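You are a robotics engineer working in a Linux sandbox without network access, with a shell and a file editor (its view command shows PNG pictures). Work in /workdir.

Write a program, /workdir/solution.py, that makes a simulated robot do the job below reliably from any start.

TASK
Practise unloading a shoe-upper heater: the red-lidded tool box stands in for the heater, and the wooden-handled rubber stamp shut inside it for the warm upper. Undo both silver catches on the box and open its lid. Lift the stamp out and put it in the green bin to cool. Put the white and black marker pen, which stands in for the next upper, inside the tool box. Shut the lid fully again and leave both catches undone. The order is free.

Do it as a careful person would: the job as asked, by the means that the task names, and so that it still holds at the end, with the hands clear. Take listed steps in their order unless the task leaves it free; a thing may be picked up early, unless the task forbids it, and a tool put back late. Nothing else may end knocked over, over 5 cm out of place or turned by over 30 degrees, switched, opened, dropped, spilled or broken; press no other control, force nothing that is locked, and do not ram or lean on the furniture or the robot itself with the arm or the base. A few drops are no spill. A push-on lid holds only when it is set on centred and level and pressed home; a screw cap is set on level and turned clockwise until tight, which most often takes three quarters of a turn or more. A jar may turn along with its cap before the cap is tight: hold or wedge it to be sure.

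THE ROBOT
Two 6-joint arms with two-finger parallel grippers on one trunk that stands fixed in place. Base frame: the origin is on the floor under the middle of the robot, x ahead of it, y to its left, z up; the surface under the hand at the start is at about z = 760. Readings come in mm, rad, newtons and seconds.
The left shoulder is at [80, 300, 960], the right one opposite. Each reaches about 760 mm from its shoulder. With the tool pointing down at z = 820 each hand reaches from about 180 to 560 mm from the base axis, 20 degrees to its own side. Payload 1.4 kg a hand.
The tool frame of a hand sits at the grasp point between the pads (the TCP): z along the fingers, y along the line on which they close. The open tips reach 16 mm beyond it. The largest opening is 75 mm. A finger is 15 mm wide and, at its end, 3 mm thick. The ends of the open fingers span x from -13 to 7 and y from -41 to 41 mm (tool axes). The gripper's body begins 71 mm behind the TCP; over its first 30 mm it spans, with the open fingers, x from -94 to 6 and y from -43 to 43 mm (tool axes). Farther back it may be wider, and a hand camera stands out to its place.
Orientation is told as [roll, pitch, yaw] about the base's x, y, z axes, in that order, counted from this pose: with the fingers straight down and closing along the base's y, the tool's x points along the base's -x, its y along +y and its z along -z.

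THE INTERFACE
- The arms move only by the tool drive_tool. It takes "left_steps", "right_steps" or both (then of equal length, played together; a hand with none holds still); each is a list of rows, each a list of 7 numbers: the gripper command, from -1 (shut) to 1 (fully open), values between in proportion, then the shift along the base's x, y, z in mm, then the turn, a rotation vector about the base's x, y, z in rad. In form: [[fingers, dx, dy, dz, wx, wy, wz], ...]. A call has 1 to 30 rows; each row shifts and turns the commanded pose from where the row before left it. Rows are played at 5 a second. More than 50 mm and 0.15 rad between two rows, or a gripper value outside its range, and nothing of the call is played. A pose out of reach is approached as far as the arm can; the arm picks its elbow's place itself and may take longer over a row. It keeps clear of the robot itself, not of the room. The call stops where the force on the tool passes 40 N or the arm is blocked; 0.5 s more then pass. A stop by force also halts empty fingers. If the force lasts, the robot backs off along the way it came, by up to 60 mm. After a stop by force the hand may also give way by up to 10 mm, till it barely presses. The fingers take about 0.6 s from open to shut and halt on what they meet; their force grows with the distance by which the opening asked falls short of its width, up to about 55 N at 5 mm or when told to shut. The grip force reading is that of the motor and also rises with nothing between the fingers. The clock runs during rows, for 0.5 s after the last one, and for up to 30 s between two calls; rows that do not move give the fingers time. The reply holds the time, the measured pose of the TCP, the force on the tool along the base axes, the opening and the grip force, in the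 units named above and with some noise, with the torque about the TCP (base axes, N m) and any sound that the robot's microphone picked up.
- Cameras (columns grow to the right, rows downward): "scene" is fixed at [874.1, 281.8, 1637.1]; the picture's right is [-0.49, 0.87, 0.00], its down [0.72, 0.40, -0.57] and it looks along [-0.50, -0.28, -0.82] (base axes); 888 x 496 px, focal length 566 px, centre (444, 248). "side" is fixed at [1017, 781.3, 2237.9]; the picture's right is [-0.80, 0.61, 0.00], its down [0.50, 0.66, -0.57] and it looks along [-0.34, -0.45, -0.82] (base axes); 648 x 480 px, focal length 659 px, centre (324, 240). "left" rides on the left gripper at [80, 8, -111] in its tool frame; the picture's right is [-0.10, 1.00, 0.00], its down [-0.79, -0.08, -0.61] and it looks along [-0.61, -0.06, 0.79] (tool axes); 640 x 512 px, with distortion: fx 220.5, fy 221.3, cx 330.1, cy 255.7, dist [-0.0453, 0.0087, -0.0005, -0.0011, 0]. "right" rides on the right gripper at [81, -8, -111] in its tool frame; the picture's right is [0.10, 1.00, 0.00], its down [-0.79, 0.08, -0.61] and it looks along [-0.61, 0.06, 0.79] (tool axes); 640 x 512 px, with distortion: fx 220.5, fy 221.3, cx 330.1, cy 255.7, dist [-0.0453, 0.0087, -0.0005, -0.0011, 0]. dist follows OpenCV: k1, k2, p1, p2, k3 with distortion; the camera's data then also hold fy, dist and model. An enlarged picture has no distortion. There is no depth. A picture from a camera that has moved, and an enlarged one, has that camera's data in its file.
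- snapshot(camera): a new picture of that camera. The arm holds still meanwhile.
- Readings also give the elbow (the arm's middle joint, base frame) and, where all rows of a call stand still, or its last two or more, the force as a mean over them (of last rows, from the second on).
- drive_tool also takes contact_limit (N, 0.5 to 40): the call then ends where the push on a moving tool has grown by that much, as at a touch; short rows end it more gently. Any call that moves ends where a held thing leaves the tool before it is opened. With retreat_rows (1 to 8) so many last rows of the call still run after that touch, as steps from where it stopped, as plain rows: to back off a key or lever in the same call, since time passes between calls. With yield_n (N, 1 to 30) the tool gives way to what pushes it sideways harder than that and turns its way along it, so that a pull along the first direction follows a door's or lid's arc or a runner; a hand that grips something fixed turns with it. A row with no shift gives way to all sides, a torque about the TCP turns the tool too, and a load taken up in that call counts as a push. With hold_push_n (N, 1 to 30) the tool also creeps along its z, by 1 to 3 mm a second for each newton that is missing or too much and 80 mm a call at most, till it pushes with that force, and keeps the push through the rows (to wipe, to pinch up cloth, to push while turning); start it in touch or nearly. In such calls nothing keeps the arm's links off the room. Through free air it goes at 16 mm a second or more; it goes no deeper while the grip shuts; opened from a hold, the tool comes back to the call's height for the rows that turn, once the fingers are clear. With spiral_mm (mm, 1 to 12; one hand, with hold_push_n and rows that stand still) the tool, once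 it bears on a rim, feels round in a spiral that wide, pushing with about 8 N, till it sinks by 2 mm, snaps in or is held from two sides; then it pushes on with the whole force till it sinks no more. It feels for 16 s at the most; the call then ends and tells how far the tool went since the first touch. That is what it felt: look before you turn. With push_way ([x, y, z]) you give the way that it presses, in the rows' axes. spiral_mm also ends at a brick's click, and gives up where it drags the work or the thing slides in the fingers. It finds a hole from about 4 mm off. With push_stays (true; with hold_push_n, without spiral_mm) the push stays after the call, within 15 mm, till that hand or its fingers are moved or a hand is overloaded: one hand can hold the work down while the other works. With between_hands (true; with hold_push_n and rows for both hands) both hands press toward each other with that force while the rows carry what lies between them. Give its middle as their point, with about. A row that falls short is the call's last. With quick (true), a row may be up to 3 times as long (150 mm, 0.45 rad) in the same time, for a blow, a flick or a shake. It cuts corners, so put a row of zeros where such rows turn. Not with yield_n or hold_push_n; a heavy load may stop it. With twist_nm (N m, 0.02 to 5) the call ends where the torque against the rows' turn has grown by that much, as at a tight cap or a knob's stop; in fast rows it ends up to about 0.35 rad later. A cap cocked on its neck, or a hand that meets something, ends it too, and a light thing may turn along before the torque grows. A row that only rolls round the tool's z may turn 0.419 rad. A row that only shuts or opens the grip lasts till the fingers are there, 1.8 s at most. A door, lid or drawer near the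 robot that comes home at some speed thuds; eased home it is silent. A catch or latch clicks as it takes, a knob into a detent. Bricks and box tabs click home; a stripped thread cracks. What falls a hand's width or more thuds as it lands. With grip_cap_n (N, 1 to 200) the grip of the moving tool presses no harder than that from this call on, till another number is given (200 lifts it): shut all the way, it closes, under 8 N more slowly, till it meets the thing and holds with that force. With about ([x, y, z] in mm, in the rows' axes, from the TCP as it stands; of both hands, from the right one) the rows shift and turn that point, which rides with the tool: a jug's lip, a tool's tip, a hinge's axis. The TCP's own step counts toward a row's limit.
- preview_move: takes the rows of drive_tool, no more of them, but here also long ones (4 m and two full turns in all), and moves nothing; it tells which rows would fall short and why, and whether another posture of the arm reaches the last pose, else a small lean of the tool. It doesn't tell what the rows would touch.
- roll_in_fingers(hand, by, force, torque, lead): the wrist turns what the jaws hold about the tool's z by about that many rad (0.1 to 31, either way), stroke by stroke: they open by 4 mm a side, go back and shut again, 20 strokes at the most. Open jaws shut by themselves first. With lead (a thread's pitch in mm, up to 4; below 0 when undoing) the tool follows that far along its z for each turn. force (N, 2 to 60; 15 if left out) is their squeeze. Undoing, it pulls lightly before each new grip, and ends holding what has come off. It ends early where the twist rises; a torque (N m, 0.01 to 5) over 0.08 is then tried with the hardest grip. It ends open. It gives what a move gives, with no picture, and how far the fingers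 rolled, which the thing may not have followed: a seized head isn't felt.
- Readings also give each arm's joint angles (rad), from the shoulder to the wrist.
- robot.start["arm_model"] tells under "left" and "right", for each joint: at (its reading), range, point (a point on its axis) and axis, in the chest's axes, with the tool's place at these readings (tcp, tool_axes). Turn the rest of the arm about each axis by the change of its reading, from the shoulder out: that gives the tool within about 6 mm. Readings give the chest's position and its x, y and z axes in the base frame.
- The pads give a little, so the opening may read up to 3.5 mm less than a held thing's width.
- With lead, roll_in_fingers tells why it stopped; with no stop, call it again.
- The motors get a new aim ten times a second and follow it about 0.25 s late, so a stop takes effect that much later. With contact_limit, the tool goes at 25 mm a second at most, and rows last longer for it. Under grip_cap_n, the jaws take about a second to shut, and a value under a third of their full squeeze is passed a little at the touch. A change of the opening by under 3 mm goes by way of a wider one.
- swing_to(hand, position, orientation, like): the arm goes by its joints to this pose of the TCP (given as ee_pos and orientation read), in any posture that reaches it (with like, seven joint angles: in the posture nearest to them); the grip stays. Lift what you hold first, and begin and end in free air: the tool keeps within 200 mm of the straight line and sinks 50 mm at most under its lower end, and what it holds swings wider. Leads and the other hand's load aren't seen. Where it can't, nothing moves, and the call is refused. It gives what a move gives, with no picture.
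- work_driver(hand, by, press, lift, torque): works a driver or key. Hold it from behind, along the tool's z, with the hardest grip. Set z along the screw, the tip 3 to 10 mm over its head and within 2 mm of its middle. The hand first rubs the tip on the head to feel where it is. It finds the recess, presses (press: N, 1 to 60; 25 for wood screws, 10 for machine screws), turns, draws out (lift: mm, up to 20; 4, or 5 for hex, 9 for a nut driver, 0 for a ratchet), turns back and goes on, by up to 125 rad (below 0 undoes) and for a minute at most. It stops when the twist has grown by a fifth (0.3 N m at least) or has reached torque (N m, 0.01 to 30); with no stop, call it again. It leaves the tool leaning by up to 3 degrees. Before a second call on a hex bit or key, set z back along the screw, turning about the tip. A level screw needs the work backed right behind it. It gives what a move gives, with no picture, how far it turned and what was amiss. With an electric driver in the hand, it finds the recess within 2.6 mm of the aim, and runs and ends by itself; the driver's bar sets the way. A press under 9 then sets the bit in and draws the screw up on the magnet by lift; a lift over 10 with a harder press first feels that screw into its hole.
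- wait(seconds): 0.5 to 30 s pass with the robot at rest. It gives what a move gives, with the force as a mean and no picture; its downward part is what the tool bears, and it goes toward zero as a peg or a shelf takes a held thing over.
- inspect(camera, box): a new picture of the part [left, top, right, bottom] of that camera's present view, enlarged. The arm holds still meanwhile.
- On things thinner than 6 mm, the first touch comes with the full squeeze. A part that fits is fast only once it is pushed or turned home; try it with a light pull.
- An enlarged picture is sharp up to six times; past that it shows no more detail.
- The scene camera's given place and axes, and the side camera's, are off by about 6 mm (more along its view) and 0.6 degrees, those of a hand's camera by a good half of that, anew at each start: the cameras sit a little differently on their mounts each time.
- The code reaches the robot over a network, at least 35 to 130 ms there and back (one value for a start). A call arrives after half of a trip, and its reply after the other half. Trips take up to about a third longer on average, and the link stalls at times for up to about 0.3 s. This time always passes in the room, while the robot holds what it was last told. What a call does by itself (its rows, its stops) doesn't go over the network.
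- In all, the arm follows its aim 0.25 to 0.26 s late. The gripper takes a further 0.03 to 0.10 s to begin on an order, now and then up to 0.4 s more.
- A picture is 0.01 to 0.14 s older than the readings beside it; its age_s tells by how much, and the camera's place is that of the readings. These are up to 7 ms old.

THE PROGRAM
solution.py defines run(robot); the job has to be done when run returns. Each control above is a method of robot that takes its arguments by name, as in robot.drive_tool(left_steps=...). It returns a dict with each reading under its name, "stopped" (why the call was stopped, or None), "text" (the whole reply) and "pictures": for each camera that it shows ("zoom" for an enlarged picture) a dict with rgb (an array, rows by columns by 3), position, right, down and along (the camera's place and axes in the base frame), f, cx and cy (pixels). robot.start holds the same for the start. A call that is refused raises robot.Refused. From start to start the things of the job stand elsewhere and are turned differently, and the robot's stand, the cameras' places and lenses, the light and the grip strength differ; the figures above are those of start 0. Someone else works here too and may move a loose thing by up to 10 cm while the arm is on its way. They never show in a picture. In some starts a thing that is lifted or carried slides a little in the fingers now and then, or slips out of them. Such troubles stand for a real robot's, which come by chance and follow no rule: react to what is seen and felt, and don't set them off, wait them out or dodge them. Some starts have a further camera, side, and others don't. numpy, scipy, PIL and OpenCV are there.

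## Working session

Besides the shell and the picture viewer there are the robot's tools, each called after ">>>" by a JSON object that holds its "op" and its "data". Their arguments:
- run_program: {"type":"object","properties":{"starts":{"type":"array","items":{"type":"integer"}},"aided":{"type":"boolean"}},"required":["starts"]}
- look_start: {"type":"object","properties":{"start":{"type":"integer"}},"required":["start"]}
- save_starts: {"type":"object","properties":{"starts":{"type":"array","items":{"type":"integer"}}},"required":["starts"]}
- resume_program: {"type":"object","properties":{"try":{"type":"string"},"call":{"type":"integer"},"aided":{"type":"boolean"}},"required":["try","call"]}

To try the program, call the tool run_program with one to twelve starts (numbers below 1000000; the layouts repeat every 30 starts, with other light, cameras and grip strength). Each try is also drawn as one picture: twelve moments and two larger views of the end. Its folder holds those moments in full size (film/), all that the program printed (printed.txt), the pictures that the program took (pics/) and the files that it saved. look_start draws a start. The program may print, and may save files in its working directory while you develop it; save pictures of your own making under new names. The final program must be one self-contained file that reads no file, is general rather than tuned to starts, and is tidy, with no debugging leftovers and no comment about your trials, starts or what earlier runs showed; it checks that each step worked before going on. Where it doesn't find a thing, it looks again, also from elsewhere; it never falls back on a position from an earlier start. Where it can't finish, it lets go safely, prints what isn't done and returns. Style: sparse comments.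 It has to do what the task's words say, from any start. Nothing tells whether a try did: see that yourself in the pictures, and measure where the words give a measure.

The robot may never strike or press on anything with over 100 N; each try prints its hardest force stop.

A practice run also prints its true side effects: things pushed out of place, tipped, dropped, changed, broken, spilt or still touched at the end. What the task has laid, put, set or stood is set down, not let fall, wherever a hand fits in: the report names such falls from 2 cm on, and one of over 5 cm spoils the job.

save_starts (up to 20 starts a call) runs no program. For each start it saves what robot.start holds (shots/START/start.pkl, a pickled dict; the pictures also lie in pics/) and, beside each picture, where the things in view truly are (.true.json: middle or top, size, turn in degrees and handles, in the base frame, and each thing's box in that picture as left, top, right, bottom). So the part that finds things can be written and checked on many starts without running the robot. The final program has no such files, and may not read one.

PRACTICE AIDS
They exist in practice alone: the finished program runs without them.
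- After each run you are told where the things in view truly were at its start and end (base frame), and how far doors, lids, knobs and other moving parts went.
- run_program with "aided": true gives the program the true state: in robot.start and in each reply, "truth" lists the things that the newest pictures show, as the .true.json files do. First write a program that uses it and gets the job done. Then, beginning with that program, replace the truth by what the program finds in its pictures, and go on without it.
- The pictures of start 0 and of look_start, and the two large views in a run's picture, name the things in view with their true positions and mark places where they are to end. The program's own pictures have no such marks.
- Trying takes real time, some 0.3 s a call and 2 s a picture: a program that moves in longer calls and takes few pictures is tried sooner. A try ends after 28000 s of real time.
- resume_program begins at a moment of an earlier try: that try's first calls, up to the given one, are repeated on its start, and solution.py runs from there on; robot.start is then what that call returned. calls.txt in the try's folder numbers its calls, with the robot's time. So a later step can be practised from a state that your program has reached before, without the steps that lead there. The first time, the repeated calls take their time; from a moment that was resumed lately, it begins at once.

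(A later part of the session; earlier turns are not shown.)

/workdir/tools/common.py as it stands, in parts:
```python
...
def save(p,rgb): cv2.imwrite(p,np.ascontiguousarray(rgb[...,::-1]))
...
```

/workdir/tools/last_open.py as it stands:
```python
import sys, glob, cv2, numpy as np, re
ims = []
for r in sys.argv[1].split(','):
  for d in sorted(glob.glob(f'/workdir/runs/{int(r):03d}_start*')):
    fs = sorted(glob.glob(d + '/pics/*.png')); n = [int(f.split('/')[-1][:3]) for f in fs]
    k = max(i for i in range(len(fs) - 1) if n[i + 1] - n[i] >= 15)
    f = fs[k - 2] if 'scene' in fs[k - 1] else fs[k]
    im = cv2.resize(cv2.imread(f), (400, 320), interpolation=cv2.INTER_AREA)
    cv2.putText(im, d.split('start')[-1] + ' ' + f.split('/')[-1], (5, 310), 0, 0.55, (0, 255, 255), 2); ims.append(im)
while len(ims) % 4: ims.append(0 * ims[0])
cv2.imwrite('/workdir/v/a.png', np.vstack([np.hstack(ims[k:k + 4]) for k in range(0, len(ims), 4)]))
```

View /workdir/v/a.png

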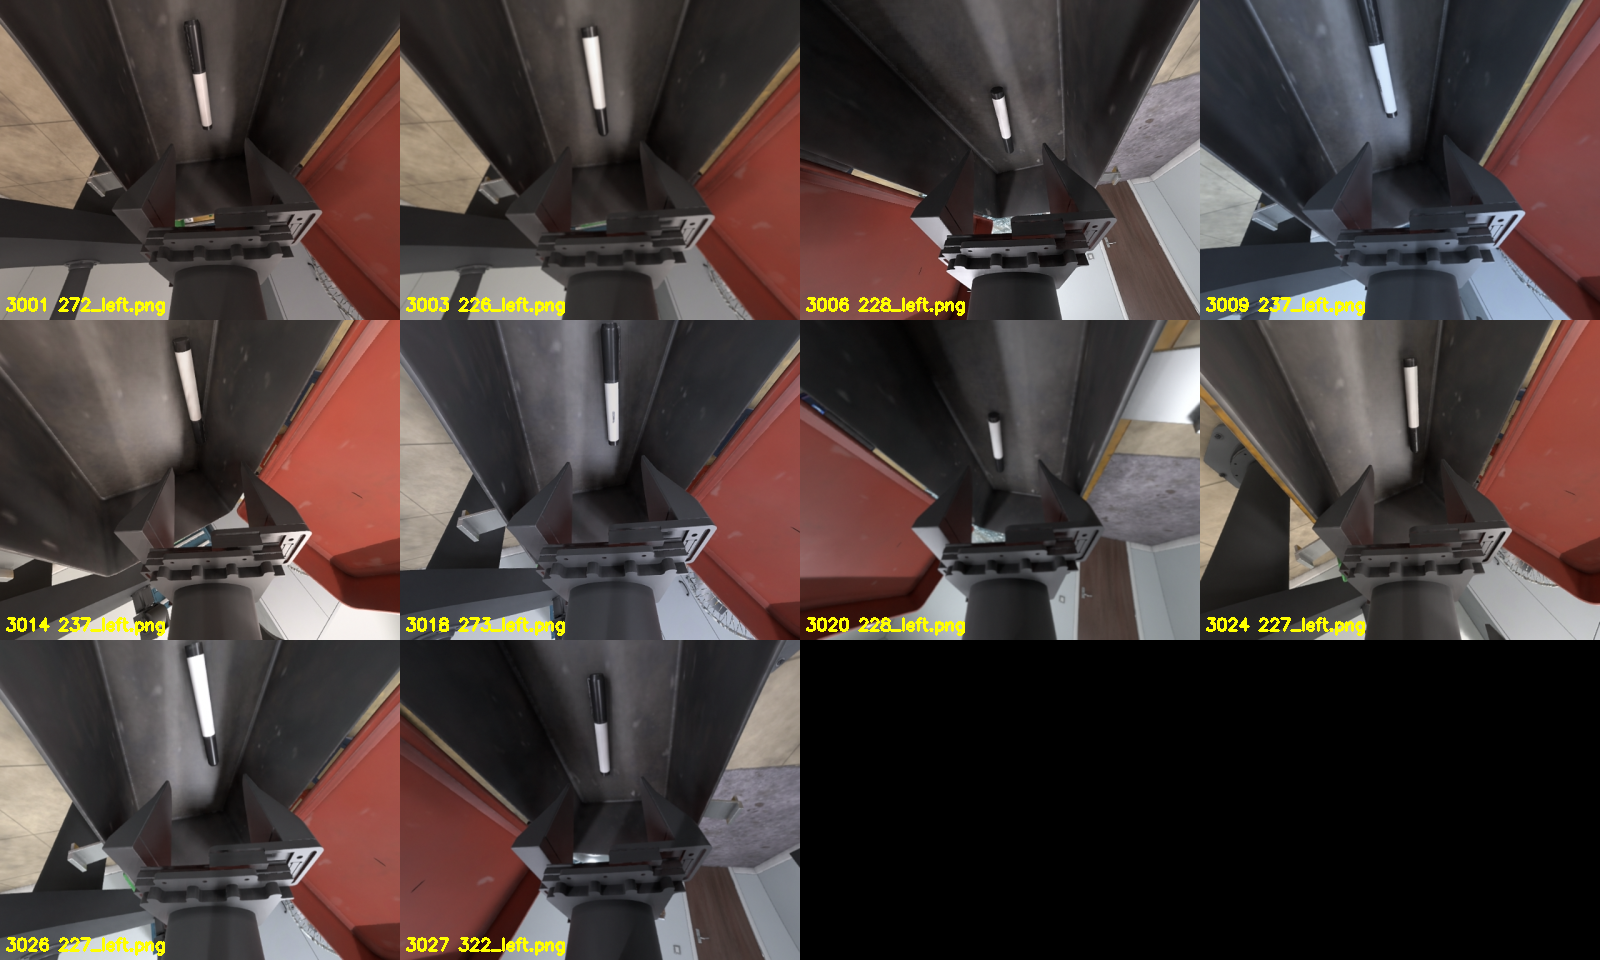

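>>> {"op": "run_program", "data": {"starts": [3000,3002,3004,3005,3007,3008,3010,3011,3012,3013]}}

```text
start 3000: the program ran to its end; ended at 540 s after 297 calls; force stops 0; side effects: none; picture: runs/058_start3000/film.png
truly, at the start (base frame, mm): left tool box catch middle [574.0, 220.0, 880.0], turned to 0.1 degrees (shut 0.0, open 80.0); right tool box catch middle [416.0, 62.0, 880.0], turned to 0.1 degrees (shut 0.0, open 80.0); tool box lid middle [575.0, 62.0, 927.0], turned to -0.0 degrees (shut 0.0, open 105.0); counting bin middle [359.0, -173.0, 795.0], turned -143.0 degrees; marker pen middle [551.0, -180.0, 769.0], turned -131.0 degrees; tool box middle [575.0, 62.0, 821.0], turned -135.0 degrees; ink pad middle [438.0, -368.0, 768.0], turned -135.0 degrees; battery fan speed dial middle [582.0, -469.0, 807.0], turned to 0.0 degrees (shut 0.0, open 120.0); paper packing slip middle [161.0, -210.0, 760.0], its own corners [[173.0, -120.0, 761.0], [72.0, -228.0, 760.0], [148.0, -300.0, 760.0], [249.0, -192.0, 761.0]], 100% lying open; battery fan middle [576.0, -539.0, 959.0], turned 175.0 degrees; battery fan vanes middle [579.0, -497.0, 1025.0], turned to 0.0 degrees (shut 0.0, open 180.0); reject bin middle [732.0, -414.0, 805.0], turned -135.0 degrees; rusty small nut middle [728.0, -438.0, 769.0], turned -90.0 degrees; rusty lock nut middle [746.0, -400.0, 770.0], turned -115.0 degrees; small washer middle [778.0, -273.0, 765.0], turned -106.0 degrees; small washer middle [788.0, -302.0, 765.0], turned -113.0 degrees
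truly, at the end (base frame, mm): left tool box catch middle [563.0, 232.0, 854.0], turned to 80.0 degrees (shut 0.0, open 80.0); right tool box catch middle [404.0, 74.0, 854.0], turned to 80.0 degrees (shut 0.0, open 80.0); tool box lid middle [572.0, 64.0, 927.0], turned to -0.0 degrees (shut 0.0, open 105.0); rubber stamp middle [354.0, -171.0, 803.0], turned -176.0 degrees; counting bin middle [357.0, -170.0, 795.0], turned -143.0 degrees; tool box middle [572.0, 64.0, 821.0], turned -135.0 degrees; battery fan vanes middle [579.0, -497.0, 1025.0], turned to 0.0 degrees (shut 0.0, open 180.0); ink pad middle [438.0, -368.0, 768.0], turned -135.0 degrees; battery fan middle [576.0, -539.0, 959.0], turned 175.0 degrees; battery fan speed dial middle [582.0, -469.0, 807.0], turned to 0.0 degrees (shut 0.0, open 120.0); paper packing slip middle [161.0, -210.0, 760.0], its own corners [[173.0, -120.0, 761.0], [72.0, -228.0, 760.0], [148.0, -300.0, 760.0], [249.0, -192.0, 761.0]], 100% lying open
truly, parts that move: left tool box catch turns from 0 (shut) to 80 (open) degrees: 0.1 at the start, -0 to 80 on the way, 80 at the end; right tool box catch turns from 0 (shut) to 80 (open) degrees: 0.1 at the start, 0 to 80 on the way, 80 at the end; tool box lid turns from 0 (shut) to 105 (open) degrees: -0 at the start, -0 to 105 on the way, -0 at the end; battery fan speed dial turns from 0 (shut) to 120 (open) degrees: 0 at the start, 0 to 0 on the way, 0 at the end; battery fan vanes turns from 0 (shut) to 180 (open) degrees: 0 at the start, 0 to 0 on the way, 0 at the end

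start 3002: the program ran to its end; ended at 587 s after 312 calls; force stops 0; side effects: none; picture: runs/058_start3002/film.png
truly, at the start (base frame, mm): left tool box catch middle [539.0, 256.0, 880.0], turned to 0.1 degrees (shut 0.0, open 80.0); right tool box catch middle [381.0, 97.0, 880.0], turned to 0.1 degrees (shut 0.0, open 80.0); tool box lid middle [539.0, 97.0, 927.0], turned to -0.0 degrees (shut 0.0, open 105.0); rubber stamp middle [506.0, 60.0, 803.0], turned -135.0 degrees; counting bin middle [293.0, -103.0, 795.0], turned 14.0 degrees; marker pen middle [538.0, -134.0, 769.0], turned 35.0 degrees; tool box middle [539.0, 97.0, 821.0], turned -135.0 degrees; ink pad middle [403.0, -332.0, 768.0], turned -135.0 degrees; battery fan speed dial middle [547.0, -433.0, 807.0], turned to 0.0 degrees (shut 0.0, open 120.0); battery fan middle [541.0, -503.0, 959.0], turned 175.0 degrees; battery fan vanes middle [544.0, -462.0, 1025.0], turned to 0.0 degrees (shut 0.0, open 180.0); paper packing slip middle [125.0, -175.0, 760.0], its own corners [[137.0, -85.0, 761.0], [36.0, -193.0, 760.0], [113.0, -265.0, 760.0], [214.0, -156.0, 761.0]], 100% lying open; reject bin middle [697.0, -378.0, 805.0], turned -135.0 degrees; rusty small nut middle [693.0, -403.0, 769.0], turned -90.0 degrees; rusty lock nut middle [711.0, -364.0, 770.0], turned -115.0 degrees; small washer middle [743.0, -238.0, 765.0], turned -106.0 degrees
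truly, at the end (base frame, mm): left tool box catch middle [521.0, 271.0, 854.0], turned to 80.0 degrees (shut 0.0, open 80.0); right tool box catch middle [365.0, 111.0, 854.0], turned to 80.0 degrees (shut 0.0, open 80.0); tool box lid middle [533.0, 103.0, 927.0], turned to -0.0 degrees (shut 0.0, open 105.0); rubber stamp middle [292.0, -103.0, 803.0], turned -178.0 degrees; counting bin middle [293.0, -103.0, 795.0], turned 14.0 degrees; tool box middle [533.0, 103.0, 821.0], turned -134.0 degrees; battery fan vanes middle [544.0, -462.0, 1025.0], turned to 0.0 degrees (shut 0.0, open 180.0); ink pad middle [403.0, -332.0, 768.0], turned -135.0 degrees; battery fan middle [541.0, -503.0, 959.0], turned 175.0 degrees; battery fan speed dial middle [547.0, -433.0, 807.0], turned to 0.0 degrees (shut 0.0, open 120.0); paper packing slip middle [125.0, -175.0, 760.0], its own corners [[137.0, -85.0, 761.0], [36.0, -193.0, 760.0], [113.0, -265.0, 760.0], [214.0, -156.0, 761.0]], 100% lying open
truly, parts that move: left tool box catch turns from 0 (shut) to 80 (open) degrees: 0.1 at the start, 0 to 80 on the way, 80 at the end; right tool box catch turns from 0 (shut) to 80 (open) degrees: 0.1 at the start, 0 to 80 on the way, 80 at the end; tool box lid turns from 0 (shut) to 105 (open) degrees: -0 at the start, -0 to 105 on the way, -0 at the end; battery fan speed dial turns from 0 (shut) to 120 (open) degrees: 0 at the start, 0 to 0 on the way, 0 at the end; battery fan vanes turns from 0 (shut) to 180 (open) degrees: 0 at the start, 0 to 0 on the way, 0 at the end
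A step failed: stopped in row 10 (right hand): the held thing left the tool; the commanded pose is now the measured one.
The marker pen slipped out of the fingers.

start 3004: the program ran to its end; ended at 484 s after 281 calls; force stops 0; side effects: none; picture: runs/058_start3004/film.png
truly, at the start (base frame, mm): left tool box catch middle [500.0, 212.0, 880.0], turned to 0.1 degrees (shut 0.0, open 80.0); right tool box catch middle [500.0, -12.0, 880.0], turned to 0.1 degrees (shut 0.0, open 80.0); tool box lid middle [613.0, 100.0, 927.0], turned to -0.0 degrees (shut 0.0, open 105.0); counting bin middle [514.0, -222.0, 795.0], turned -16.0 degrees; marker pen middle [717.0, -194.0, 769.0], turned 87.0 degrees; tool box middle [612.0, 100.0, 821.0], turned -90.0 degrees; paper packing slip middle [512.0, -385.0, 760.0], its own corners [[457.0, -313.0, 761.0], [462.0, -461.0, 760.0], [567.0, -457.0, 760.0], [562.0, -309.0, 761.0]], 100% lying open; washer middle [701.0, 475.0, 771.0], turned 116.0 degrees; washer middle [706.0, 467.0, 772.0], turned 11.0 degrees; washer middle [697.0, 483.0, 771.0], turned -77.0 degrees; washer middle [683.0, 514.0, 772.0], turned -119.0 degrees; washer middle [719.0, 458.0, 768.0], turned 80.0 degrees; washer middle [690.0, 527.0, 770.0], turned 5.0 degrees; washer middle [717.0, 499.0, 770.0], turned -127.0 degrees; washer middle [741.0, 467.0, 771.0], turned 115.0 degrees; washer middle [709.0, 522.0, 772.0], turned 106.0 degrees
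truly, at the end (base frame, mm): left tool box catch middle [485.0, 208.0, 854.0], turned to 80.0 degrees (shut 0.0, open 80.0); right tool box catch middle [490.0, -16.0, 854.0], turned to 80.0 degrees (shut 0.0, open 80.0); tool box lid middle [613.0, 99.0, 927.0], turned to -0.0 degrees (shut 0.0, open 105.0); rubber stamp middle [535.0, -211.0, 803.0], turned -109.0 degrees; counting bin middle [514.0, -222.0, 795.0], turned -16.0 degrees; tool box middle [613.0, 99.0, 821.0], turned -89.0 degrees; paper packing slip middle [512.0, -385.0, 760.0], its own corners [[457.0, -313.0, 761.0], [462.0, -461.0, 760.0], [567.0, -457.0, 760.0], [562.0, -309.0, 761.0]], 100% lying open
truly, parts that move: left tool box catch turns from 0 (shut) to 80 (open) degrees: 0.1 at the start, 0 to 80 on the way, 80 at the end; right tool box catch turns from 0 (shut) to 80 (open) degrees: 0.1 at the start, 0 to 80 on the way, 80 at the end; tool box lid turns from 0 (shut) to 105 (open) degrees: -0 at the start, -0 to 105 on the way, -0 at the end; battery fan vanes turns from 0 (shut) to 180 (open) degrees: 0 at the start, 0 to 0 on the way, 0 at the end; battery fan speed dial turns from 0 (shut) to 120 (open) degrees: 0 at the start, 0 to 0 on the way, 0 at the end

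start 3005: the program ran to its end; ended at 443 s after 269 calls; force stops 0; side effects: none; picture: runs/058_start3005/film.png
truly, at the start (base frame, mm): left tool box catch middle [610.0, 185.0, 880.0], turned to 0.1 degrees (shut 0.0, open 80.0); right tool box catch middle [451.0, 27.0, 880.0], turned to 0.1 degrees (shut 0.0, open 80.0); tool box lid middle [610.0, 26.0, 927.0], turned to -0.0 degrees (shut 0.0, open 105.0); counting bin middle [368.0, -141.0, 795.0], turned 58.0 degrees; marker pen middle [454.0, -256.0, 769.0], turned 30.0 degrees; tool box middle [610.0, 27.0, 821.0], turned -135.0 degrees; ink pad middle [474.0, -403.0, 768.0], turned -135.0 degrees; paper packing slip middle [196.0, -245.0, 760.0], its own corners [[208.0, -155.0, 761.0], [107.0, -264.0, 760.0], [184.0, -335.0, 760.0], [285.0, -227.0, 761.0]], 100% lying open; battery fan speed dial middle [617.0, -504.0, 807.0], turned to 0.0 degrees (shut 0.0, open 120.0); battery fan middle [611.0, -574.0, 959.0], turned 175.0 degrees; battery fan vanes middle [615.0, -533.0, 1025.0], turned to 0.0 degrees (shut 0.0, open 180.0); reject bin middle [767.0, -449.0, 805.0], turned -135.0 degrees; rusty small nut middle [764.0, -474.0, 769.0], turned -90.0 degrees; rusty lock nut middle [781.0, -435.0, 770.0], turned -115.0 degrees; small washer middle [823.0, -338.0, 765.0], turned -113.0 degrees
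truly, at the end (base frame, mm): left tool box catch middle [594.0, 199.0, 854.0], turned to 80.0 degrees (shut 0.0, open 80.0); right tool box catch middle [435.0, 41.0, 854.0], turned to 80.0 degrees (shut 0.0, open 80.0); tool box lid middle [603.0, 31.0, 927.0], turned to -0.0 degrees (shut 0.0, open 105.0); rubber stamp middle [370.0, -139.0, 803.0], turned -136.0 degrees; counting bin middle [368.0, -141.0, 795.0], turned 58.0 degrees; tool box middle [602.0, 31.0, 821.0], turned -135.0 degrees; battery fan vanes middle [615.0, -533.0, 1025.0], turned to 0.0 degrees (shut 0.0, open 180.0); ink pad middle [474.0, -403.0, 768.0], turned -135.0 degrees; paper packing slip middle [196.0, -245.0, 760.0], its own corners [[208.0, -155.0, 761.0], [107.0, -264.0, 760.0], [184.0, -335.0, 760.0], [285.0, -227.0, 761.0]], 100% lying open; battery fan middle [611.0, -574.0, 959.0], turned 175.0 degrees; battery fan speed dial middle [617.0, -504.0, 807.0], turned to 0.0 degrees (shut 0.0, open 120.0)
truly, parts that move: left tool box catch turns from 0 (shut) to 80 (open) degrees: 0.1 at the start, 0 to 80 on the way, 80 at the end; right tool box catch turns from 0 (shut) to 80 (open) degrees: 0.1 at the start, -0 to 80 on the way, 80 at the end; tool box lid turns from 0 (shut) to 105 (open) degrees: -0 at the start, -0 to 105 on the way, -0 at the end; battery fan speed dial turns from 0 (shut) to 120 (open) degrees: 0 at the start, 0 to 0 on the way, 0 at the end; battery fan vanes turns from 0 (shut) to 180 (open) degrees: 0 at the start, 0 to 0 on the way, 0 at the end

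start 3007: the program ran to its end; ended at 431 s after 262 calls; force stops 0; side effects: none; picture: runs/058_start3007/film.png
truly, at the start (base frame, mm): left tool box catch middle [610.0, 185.0, 880.0], turned to 0.1 degrees (shut 0.0, open 80.0); right tool box catch middle [451.0, 27.0, 880.0], turned to 0.1 degrees (shut 0.0, open 80.0); tool box lid middle [610.0, 26.0, 927.0], turned to -0.0 degrees (shut 0.0, open 105.0); counting bin middle [359.0, -151.0, 795.0], turned 138.0 degrees; marker pen middle [581.0, -238.0, 769.0], turned 36.0 degrees; tool box middle [610.0, 27.0, 821.0], turned -135.0 degrees; ink pad middle [474.0, -403.0, 768.0], turned -135.0 degrees; paper packing slip middle [196.0, -245.0, 760.0], its own corners [[208.0, -155.0, 761.0], [107.0, -264.0, 760.0], [184.0, -335.0, 760.0], [285.0, -227.0, 761.0]], 100% lying open; battery fan speed dial middle [617.0, -504.0, 807.0], turned to 0.0 degrees (shut 0.0, open 120.0); battery fan middle [611.0, -574.0, 959.0], turned 175.0 degrees; battery fan vanes middle [615.0, -533.0, 1025.0], turned to 0.0 degrees (shut 0.0, open 180.0); reject bin middle [767.0, -449.0, 805.0], turned -135.0 degrees; rusty small nut middle [764.0, -474.0, 769.0], turned -90.0 degrees; rusty lock nut middle [781.0, -435.0, 770.0], turned -115.0 degrees
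truly, at the end (base frame, mm): left tool box catch middle [599.0, 196.0, 854.0], turned to 80.0 degrees (shut 0.0, open 80.0); right tool box catch middle [440.0, 38.0, 854.0], turned to 80.0 degrees (shut 0.0, open 80.0); tool box lid middle [608.0, 28.0, 927.0], turned to -0.0 degrees (shut 0.0, open 105.0); rubber stamp middle [356.0, -150.0, 803.0], turned -132.0 degrees; counting bin middle [359.0, -151.0, 795.0], turned 138.0 degrees; tool box middle [608.0, 28.0, 821.0], turned -135.0 degrees; battery fan vanes middle [615.0, -533.0, 1025.0], turned to 0.0 degrees (shut 0.0, open 180.0); ink pad middle [474.0, -403.0, 768.0], turned -135.0 degrees; paper packing slip middle [196.0, -245.0, 760.0], its own corners [[208.0, -155.0, 761.0], [107.0, -264.0, 760.0], [184.0, -335.0, 760.0], [285.0, -227.0, 761.0]], 100% lying open; battery fan middle [611.0, -574.0, 959.0], turned 175.0 degrees; battery fan speed dial middle [617.0, -504.0, 807.0], turned to 0.0 degrees (shut 0.0, open 120.0)
truly, parts that move: left tool box catch turns from 0 (shut) to 80 (open) degrees: 0.1 at the start, 0 to 80 on the way, 80 at the end; right tool box catch turns from 0 (shut) to 80 (open) degrees: 0.1 at the start, 0 to 80 on the way, 80 at the end; tool box lid turns from 0 (shut) to 105 (open) degrees: -0 at the start, -0 to 105 on the way, -0 at the end; battery fan speed dial turns from 0 (shut) to 120 (open) degrees: 0 at the start, 0 to 0 on the way, 0 at the end; battery fan vanes turns from 0 (shut) to 180 (open) degrees: 0 at the start, 0 to 0 on the way, 0 at the end

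start 3008: the program ran to its end; ended at 433 s after 257 calls; force stops 0; side effects: none; picture: runs/058_start3008/film.png
truly, at the start (base frame, mm): left tool box catch middle [574.0, 220.0, 880.0], turned to 0.1 degrees (shut 0.0, open 80.0); right tool box catch middle [416.0, 62.0, 880.0], turned to 0.1 degrees (shut 0.0, open 80.0); tool box lid middle [575.0, 62.0, 927.0], turned to -0.0 degrees (shut 0.0, open 105.0); rubber stamp middle [541.0, 25.0, 803.0], turned -135.0 degrees; counting bin middle [310.0, -121.0, 795.0], turned -157.0 degrees; marker pen middle [544.0, -231.0, 769.0], turned -100.0 degrees; tool box middle [575.0, 62.0, 821.0], turned -135.0 degrees; ink pad middle [438.0, -368.0, 768.0], turned -135.0 degrees; battery fan speed dial middle [582.0, -469.0, 807.0], turned to 0.0 degrees (shut 0.0, open 120.0); paper packing slip middle [161.0, -210.0, 760.0], its own corners [[173.0, -120.0, 761.0], [72.0, -228.0, 760.0], [148.0, -300.0, 760.0], [249.0, -192.0, 761.0]], 100% lying open; battery fan middle [576.0, -539.0, 959.0], turned 175.0 degrees; battery fan vanes middle [579.0, -497.0, 1025.0], turned to 0.0 degrees (shut 0.0, open 180.0); reject bin middle [732.0, -414.0, 805.0], turned -135.0 degrees
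truly, at the end (base frame, mm): left tool box catch middle [561.0, 233.0, 854.0], turned to 80.0 degrees (shut 0.0, open 80.0); right tool box catch middle [402.0, 75.0, 854.0], turned to 80.0 degrees (shut 0.0, open 80.0); tool box lid middle [570.0, 65.0, 927.0], turned to -0.0 degrees (shut 0.0, open 105.0); rubber stamp middle [312.0, -118.0, 803.0], turned 168.0 degrees; counting bin middle [310.0, -121.0, 795.0], turned -157.0 degrees; tool box middle [570.0, 65.0, 821.0], turned -135.0 degrees; battery fan vanes middle [579.0, -497.0, 1025.0], turned to 0.0 degrees (shut 0.0, open 180.0); ink pad middle [438.0, -368.0, 768.0], turned -135.0 degrees; battery fan middle [576.0, -539.0, 959.0], turned 175.0 degrees; battery fan speed dial middle [582.0, -469.0, 807.0], turned to 0.0 degrees (shut 0.0, open 120.0); paper packing slip middle [161.0, -210.0, 760.0], its own corners [[173.0, -120.0, 761.0], [72.0, -228.0, 760.0], [148.0, -300.0, 760.0], [249.0, -192.0, 761.0]], 100% lying open
truly, parts that move: left tool box catch turns from 0 (shut) to 80 (open) degrees: 0.1 at the start, 0 to 80 on the way, 80 at the end; right tool box catch turns from 0 (shut) to 80 (open) degrees: 0.1 at the start, 0 to 80 on the way, 80 at the end; tool box lid turns from 0 (shut) to 105 (open) degrees: -0 at the start, -0 to 105 on the way, -0 at the end; battery fan speed dial turns from 0 (shut) to 120 (open) degrees: 0 at the start, 0 to 0 on the way, 0 at the end; battery fan vanes turns from 0 (shut) to 180 (open) degrees: 0 at the start, 0 to 0 on the way, 0 at the end

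start 3010: the program ran to its end; ended at 528 s after 294 calls; force stops 0; side effects: none; picture: runs/058_start3010/film.png
truly, at the start (base frame, mm): left tool box catch middle [574.0, 291.0, 880.0], turned to 0.1 degrees (shut 0.0, open 80.0); right tool box catch middle [416.0, 133.0, 880.0], turned to 0.1 degrees (shut 0.0, open 80.0); tool box lid middle [575.0, 132.0, 927.0], turned to -0.0 degrees (shut 0.0, open 105.0); rubber stamp middle [541.0, 95.0, 803.0], turned -135.0 degrees; counting bin middle [351.0, -58.0, 795.0], turned -118.0 degrees; marker pen middle [604.0, -117.0, 769.0], turned -142.0 degrees; tool box middle [575.0, 133.0, 821.0], turned -135.0 degrees; ink pad middle [438.0, -297.0, 768.0], turned -135.0 degrees; battery fan speed dial middle [582.0, -398.0, 807.0], turned to 0.0 degrees (shut 0.0, open 120.0); battery fan middle [576.0, -468.0, 959.0], turned 175.0 degrees; battery fan vanes middle [579.0, -427.0, 1025.0], turned to 0.0 degrees (shut 0.0, open 180.0); paper packing slip middle [161.0, -139.0, 760.0], its own corners [[173.0, -49.0, 761.0], [72.0, -158.0, 760.0], [148.0, -229.0, 760.0], [249.0, -121.0, 761.0]], 100% lying open; reject bin middle [732.0, -343.0, 805.0], turned -135.0 degrees; rusty small nut middle [728.0, -368.0, 769.0], turned -90.0 degrees; rusty lock nut middle [746.0, -329.0, 770.0], turned -115.0 degrees; small washer middle [788.0, -232.0, 765.0], turned -113.0 degrees
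truly, at the end (base frame, mm): left tool box catch middle [560.0, 305.0, 854.0], turned to 80.0 degrees (shut 0.0, open 80.0); right tool box catch middle [401.0, 147.0, 854.0], turned to 80.0 degrees (shut 0.0, open 80.0); tool box lid middle [569.0, 137.0, 927.0], turned to -0.0 degrees (shut 0.0, open 105.0); rubber stamp middle [350.0, -61.0, 803.0], turned -121.0 degrees; counting bin middle [351.0, -58.0, 795.0], turned -118.0 degrees; tool box middle [568.0, 137.0, 821.0], turned -135.0 degrees; battery fan vanes middle [579.0, -427.0, 1025.0], turned to 0.0 degrees (shut 0.0, open 180.0); ink pad middle [438.0, -297.0, 768.0], turned -135.0 degrees; battery fan middle [576.0, -468.0, 959.0], turned 175.0 degrees; battery fan speed dial middle [582.0, -398.0, 807.0], turned to 0.0 degrees (shut 0.0, open 120.0); paper packing slip middle [161.0, -139.0, 760.0], its own corners [[173.0, -49.0, 761.0], [72.0, -158.0, 760.0], [148.0, -229.0, 760.0], [249.0, -121.0, 761.0]], 100% lying open
truly, parts that move: left tool box catch turns from 0 (shut) to 80 (open) degrees: 0.1 at the start, 0 to 80 on the way, 80 at the end; right tool box catch turns from 0 (shut) to 80 (open) degrees: 0.1 at the start, 0 to 80 on the way, 80 at the end; tool box lid turns from 0 (shut) to 105 (open) degrees: -0 at the start, -0 to 105 on the way, -0 at the end; battery fan speed dial turns from 0 (shut) to 120 (open) degrees: 0 at the start, 0 to 0 on the way, 0 at the end; battery fan vanes turns from 0 (shut) to 180 (open) degrees: 0 at the start, 0 to 0 on the way, 0 at the end

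start 3011: the program ran to its end; ended at 411 s after 257 calls; force stops 0; side effects: none; picture: runs/058_start3011/film.png
truly, at the start (base frame, mm): left tool box catch middle [539.0, 185.0, 880.0], turned to 0.1 degrees (shut 0.0, open 80.0); right tool box catch middle [381.0, 27.0, 880.0], turned to 0.1 degrees (shut 0.0, open 80.0); tool box lid middle [539.0, 26.0, 927.0], turned to -0.0 degrees (shut 0.0, open 105.0); counting bin middle [253.0, -141.0, 795.0], turned -140.0 degrees; marker pen middle [455.0, -269.0, 769.0], turned 176.0 degrees; tool box middle [539.0, 27.0, 821.0], turned -135.0 degrees; ink pad middle [403.0, -403.0, 768.0], turned -135.0 degrees; battery fan speed dial middle [547.0, -504.0, 807.0], turned to 0.0 degrees (shut 0.0, open 120.0); paper packing slip middle [125.0, -245.0, 760.0], its own corners [[137.0, -155.0, 761.0], [36.0, -264.0, 760.0], [113.0, -335.0, 760.0], [214.0, -227.0, 761.0]], 100% lying open; battery fan middle [541.0, -574.0, 959.0], turned 175.0 degrees; battery fan vanes middle [544.0, -533.0, 1025.0], turned to 0.0 degrees (shut 0.0, open 180.0); reject bin middle [697.0, -449.0, 805.0], turned -135.0 degrees; rusty lock nut middle [711.0, -435.0, 770.0], turned -115.0 degrees; rusty small nut middle [693.0, -474.0, 769.0], turned -90.0 degrees; small washer middle [780.0, -346.0, 766.0], turned -84.0 degrees; small washer middle [794.0, -327.0, 765.0], turned -102.0 degrees
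truly, at the end (base frame, mm): left tool box catch middle [523.0, 200.0, 854.0], turned to 80.0 degrees (shut 0.0, open 80.0); right tool box catch middle [366.0, 40.0, 854.0], turned to 80.0 degrees (shut 0.0, open 80.0); tool box lid middle [534.0, 32.0, 927.0], turned to -0.0 degrees (shut 0.0, open 105.0); rubber stamp middle [254.0, -140.0, 803.0], turned -167.0 degrees; counting bin middle [253.0, -141.0, 795.0], turned -140.0 degrees; tool box middle [534.0, 32.0, 821.0], turned -135.0 degrees; battery fan vanes middle [544.0, -533.0, 1025.0], turned to 0.0 degrees (shut 0.0, open 180.0); ink pad middle [403.0, -403.0, 768.0], turned -135.0 degrees; battery fan middle [541.0, -574.0, 959.0], turned 175.0 degrees; battery fan speed dial middle [547.0, -504.0, 807.0], turned to 0.0 degrees (shut 0.0, open 120.0); paper packing slip middle [125.0, -245.0, 760.0], its own corners [[137.0, -155.0, 761.0], [36.0, -264.0, 760.0], [113.0, -335.0, 760.0], [214.0, -227.0, 761.0]], 100% lying open
truly, parts that move: left tool box catch turns from 0 (shut) to 80 (open) degrees: 0.1 at the start, 0 to 80 on the way, 80 at the end; right tool box catch turns from 0 (shut) to 80 (open) degrees: 0.1 at the start, 0 to 80 on the way, 80 at the end; tool box lid turns from 0 (shut) to 105 (open) degrees: -0 at the start, -0 to 105 on the way, -0 at the end; battery fan speed dial turns from 0 (shut) to 120 (open) degrees: 0 at the start, 0 to 0 on the way, 0 at the end; battery fan vanes turns from 0 (shut) to 180 (open) degrees: 0 at the start, 0 to 0 on the way, 0 at the end

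start 3012: the program ran to its end; ended at 404 s after 248 calls; force stops 0; side effects: none; picture: runs/058_start3012/film.png
truly, at the start (base frame, mm): left tool box catch middle [539.0, 256.0, 880.0], turned to 0.1 degrees (shut 0.0, open 80.0); right tool box catch middle [381.0, 97.0, 880.0], turned to 0.1 degrees (shut 0.0, open 80.0); tool box lid middle [539.0, 97.0, 927.0], turned to -0.0 degrees (shut 0.0, open 105.0); counting bin middle [313.0, -152.0, 795.0], turned -147.0 degrees; marker pen middle [484.0, -162.0, 769.0], turned -130.0 degrees; tool box middle [539.0, 97.0, 821.0], turned -135.0 degrees; ink pad middle [403.0, -332.0, 768.0], turned -135.0 degrees; battery fan speed dial middle [547.0, -433.0, 807.0], turned to 0.0 degrees (shut 0.0, open 120.0); battery fan middle [541.0, -503.0, 959.0], turned 175.0 degrees; battery fan vanes middle [544.0, -462.0, 1025.0], turned to 0.0 degrees (shut 0.0, open 180.0); paper packing slip middle [125.0, -175.0, 760.0], its own corners [[137.0, -85.0, 761.0], [36.0, -193.0, 760.0], [113.0, -265.0, 760.0], [214.0, -156.0, 761.0]], 100% lying open; reject bin middle [697.0, -378.0, 805.0], turned -135.0 degrees; rusty small nut middle [693.0, -403.0, 769.0], turned -90.0 degrees; small washer middle [743.0, -238.0, 765.0], turned -106.0 degrees; small washer middle [753.0, -267.0, 765.0], turned -113.0 degrees; small washer middle [755.0, -218.0, 766.0], turned -81.0 degrees
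truly, at the end (base frame, mm): left tool box catch middle [522.0, 270.0, 854.0], turned to 80.0 degrees (shut 0.0, open 80.0); right tool box catch middle [366.0, 109.0, 854.0], turned to 80.0 degrees (shut 0.0, open 80.0); tool box lid middle [534.0, 102.0, 927.0], turned to -0.0 degrees (shut 0.0, open 105.0); rubber stamp middle [313.0, -152.0, 803.0], turned -139.0 degrees; counting bin middle [313.0, -152.0, 795.0], turned -147.0 degrees; tool box middle [534.0, 102.0, 821.0], turned -134.0 degrees; battery fan vanes middle [544.0, -462.0, 1025.0], turned to 0.0 degrees (shut 0.0, open 180.0); ink pad middle [403.0, -332.0, 768.0], turned -135.0 degrees; battery fan middle [541.0, -503.0, 959.0], turned 175.0 degrees; battery fan speed dial middle [547.0, -433.0, 807.0], turned to 0.0 degrees (shut 0.0, open 120.0); paper packing slip middle [125.0, -175.0, 760.0], its own corners [[137.0, -85.0, 761.0], [36.0, -193.0, 760.0], [113.0, -265.0, 760.0], [214.0, -156.0, 761.0]], 100% lying open
truly, parts that move: left tool box catch turns from 0 (shut) to 80 (open) degrees: 0.1 at the start, 0 to 80 on the way, 80 at the end; right tool box catch turns from 0 (shut) to 80 (open) degrees: 0.1 at the start, 0 to 80 on the way, 80 at the end; tool box lid turns from 0 (shut) to 105 (open) degrees: -0 at the start, -0 to 105 on the way, -0 at the end; battery fan speed dial turns from 0 (shut) to 120 (open) degrees: 0 at the start, 0 to 0 on the way, 0 at the end; battery fan vanes turns from 0 (shut) to 180 (open) degrees: 0 at the start, 0 to 0 on the way, 0 at the end

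start 3013: the program ran to its end; ended at 541 s after 290 calls; force stops 0; side effects: none; picture: runs/058_start3013/film.png
truly, at the start (base frame, mm): left tool box catch middle [504.0, 220.0, 880.0], turned to 0.1 degrees (shut 0.0, open 80.0); right tool box catch middle [345.0, 62.0, 880.0], turned to 0.1 degrees (shut 0.0, open 80.0); tool box lid middle [504.0, 62.0, 927.0], turned to -0.0 degrees (shut 0.0, open 105.0); counting bin middle [291.0, -165.0, 795.0], turned -57.0 degrees; marker pen middle [506.0, -213.0, 769.0], turned 51.0 degrees; tool box middle [504.0, 62.0, 821.0], turned -135.0 degrees; ink pad middle [368.0, -368.0, 768.0], turned -135.0 degrees; battery fan speed dial middle [511.0, -469.0, 807.0], turned to 0.0 degrees (shut 0.0, open 120.0); battery fan middle [505.0, -539.0, 959.0], turned 175.0 degrees; battery fan vanes middle [509.0, -497.0, 1025.0], turned to 0.0 degrees (shut 0.0, open 180.0); reject bin middle [661.0, -414.0, 805.0], turned -135.0 degrees; rusty small nut middle [658.0, -438.0, 769.0], turned -90.0 degrees; small washer middle [708.0, -273.0, 765.0], turned -106.0 degrees; small washer middle [717.0, -302.0, 765.0], turned -113.0 degrees; paper packing slip middle [90.0, -210.0, 760.0], its own corners [[102.0, -120.0, 761.0], [1.0, -228.0, 760.0], [78.0, -300.0, 760.0], [179.0, -192.0, 761.0]], 100% lying open; small washer middle [720.0, -253.0, 766.0], turned -81.0 degrees
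truly, at the end (base frame, mm): left tool box catch middle [484.0, 238.0, 854.0], turned to 80.0 degrees (shut 0.0, open 80.0); right tool box catch middle [327.0, 78.0, 854.0], turned to 80.0 degrees (shut 0.0, open 80.0); tool box lid middle [495.0, 70.0, 927.0], turned to -0.0 degrees (shut 0.0, open 105.0); rubber stamp middle [289.0, -161.0, 803.0], turned -121.0 degrees; counting bin middle [291.0, -165.0, 795.0], turned -57.0 degrees; tool box middle [495.0, 70.0, 821.0], turned -135.0 degrees; battery fan vanes middle [509.0, -497.0, 1025.0], turned to 0.0 degrees (shut 0.0, open 180.0); ink pad middle [368.0, -368.0, 768.0], turned -135.0 degrees; battery fan middle [505.0, -539.0, 959.0], turned 175.0 degrees; battery fan speed dial middle [511.0, -469.0, 807.0], turned to 0.0 degrees (shut 0.0, open 120.0); paper packing slip middle [90.0, -210.0, 760.0], its own corners [[102.0, -120.0, 761.0], [1.0, -228.0, 760.0], [78.0, -300.0, 760.0], [179.0, -192.0, 761.0]], 100% lying open; reject bin middle [661.0, -414.0, 805.0], turned -135.0 degrees
truly, parts that move: left tool box catch turns from 0 (shut) to 80 (open) degrees: 0.1 at the start, -0 to 80 on the way, 80 at the end; right tool box catch turns from 0 (shut) to 80 (open) degrees: 0.1 at the start, -0 to 80 on the way, 80 at the end; tool box lid turns from 0 (shut) to 105 (open) degrees: -0 at the start, -0 to 105 on the way, -0 at the end; battery fan speed dial turns from 0 (shut) to 120 (open) degrees: 0 at the start, 0 to 0 on the way, 0 at the end; battery fan vanes turns from 0 (shut) to 180 (open) degrees: 0 at the start, 0 to 0 on the way, 0 at the end
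```

```bash
cd /workdir; python3 tools/last_open.py 58
```

```text
(no output)
```

View /workdir/v/a.png

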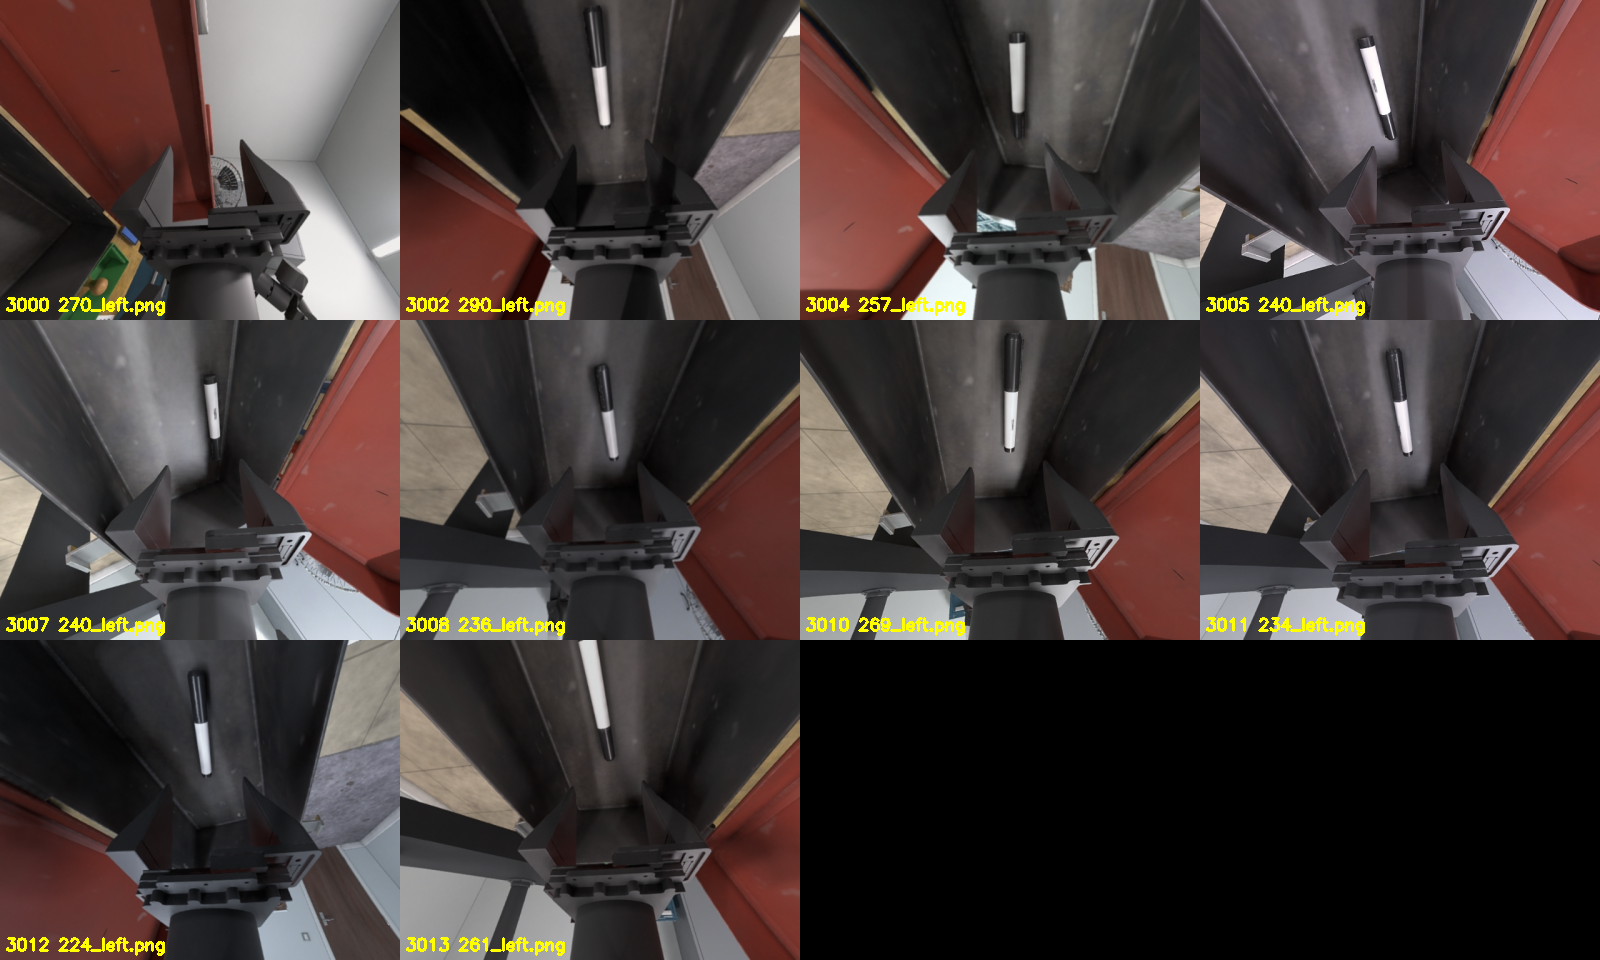

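```bash
cd /workdir && python3 - <<'E'
from PIL import Image
import glob
fs=[f for f in sorted(glob.glob('runs/058_start3000/pics/*_left.png')) if int(f.split('/')[-1][:3])<270][-2:]
print(fs)
o=Image.new('RGB',(800,320))
for i,f in enumerate(fs): o.paste(Image.open(f).convert('RGB').resize((400,320)),(400*i,0))
o.save('v/b.png')
E
```

```text
['runs/058_start3000/pics/254_left.png', 'runs/058_start3000/pics/266_left.png']
```

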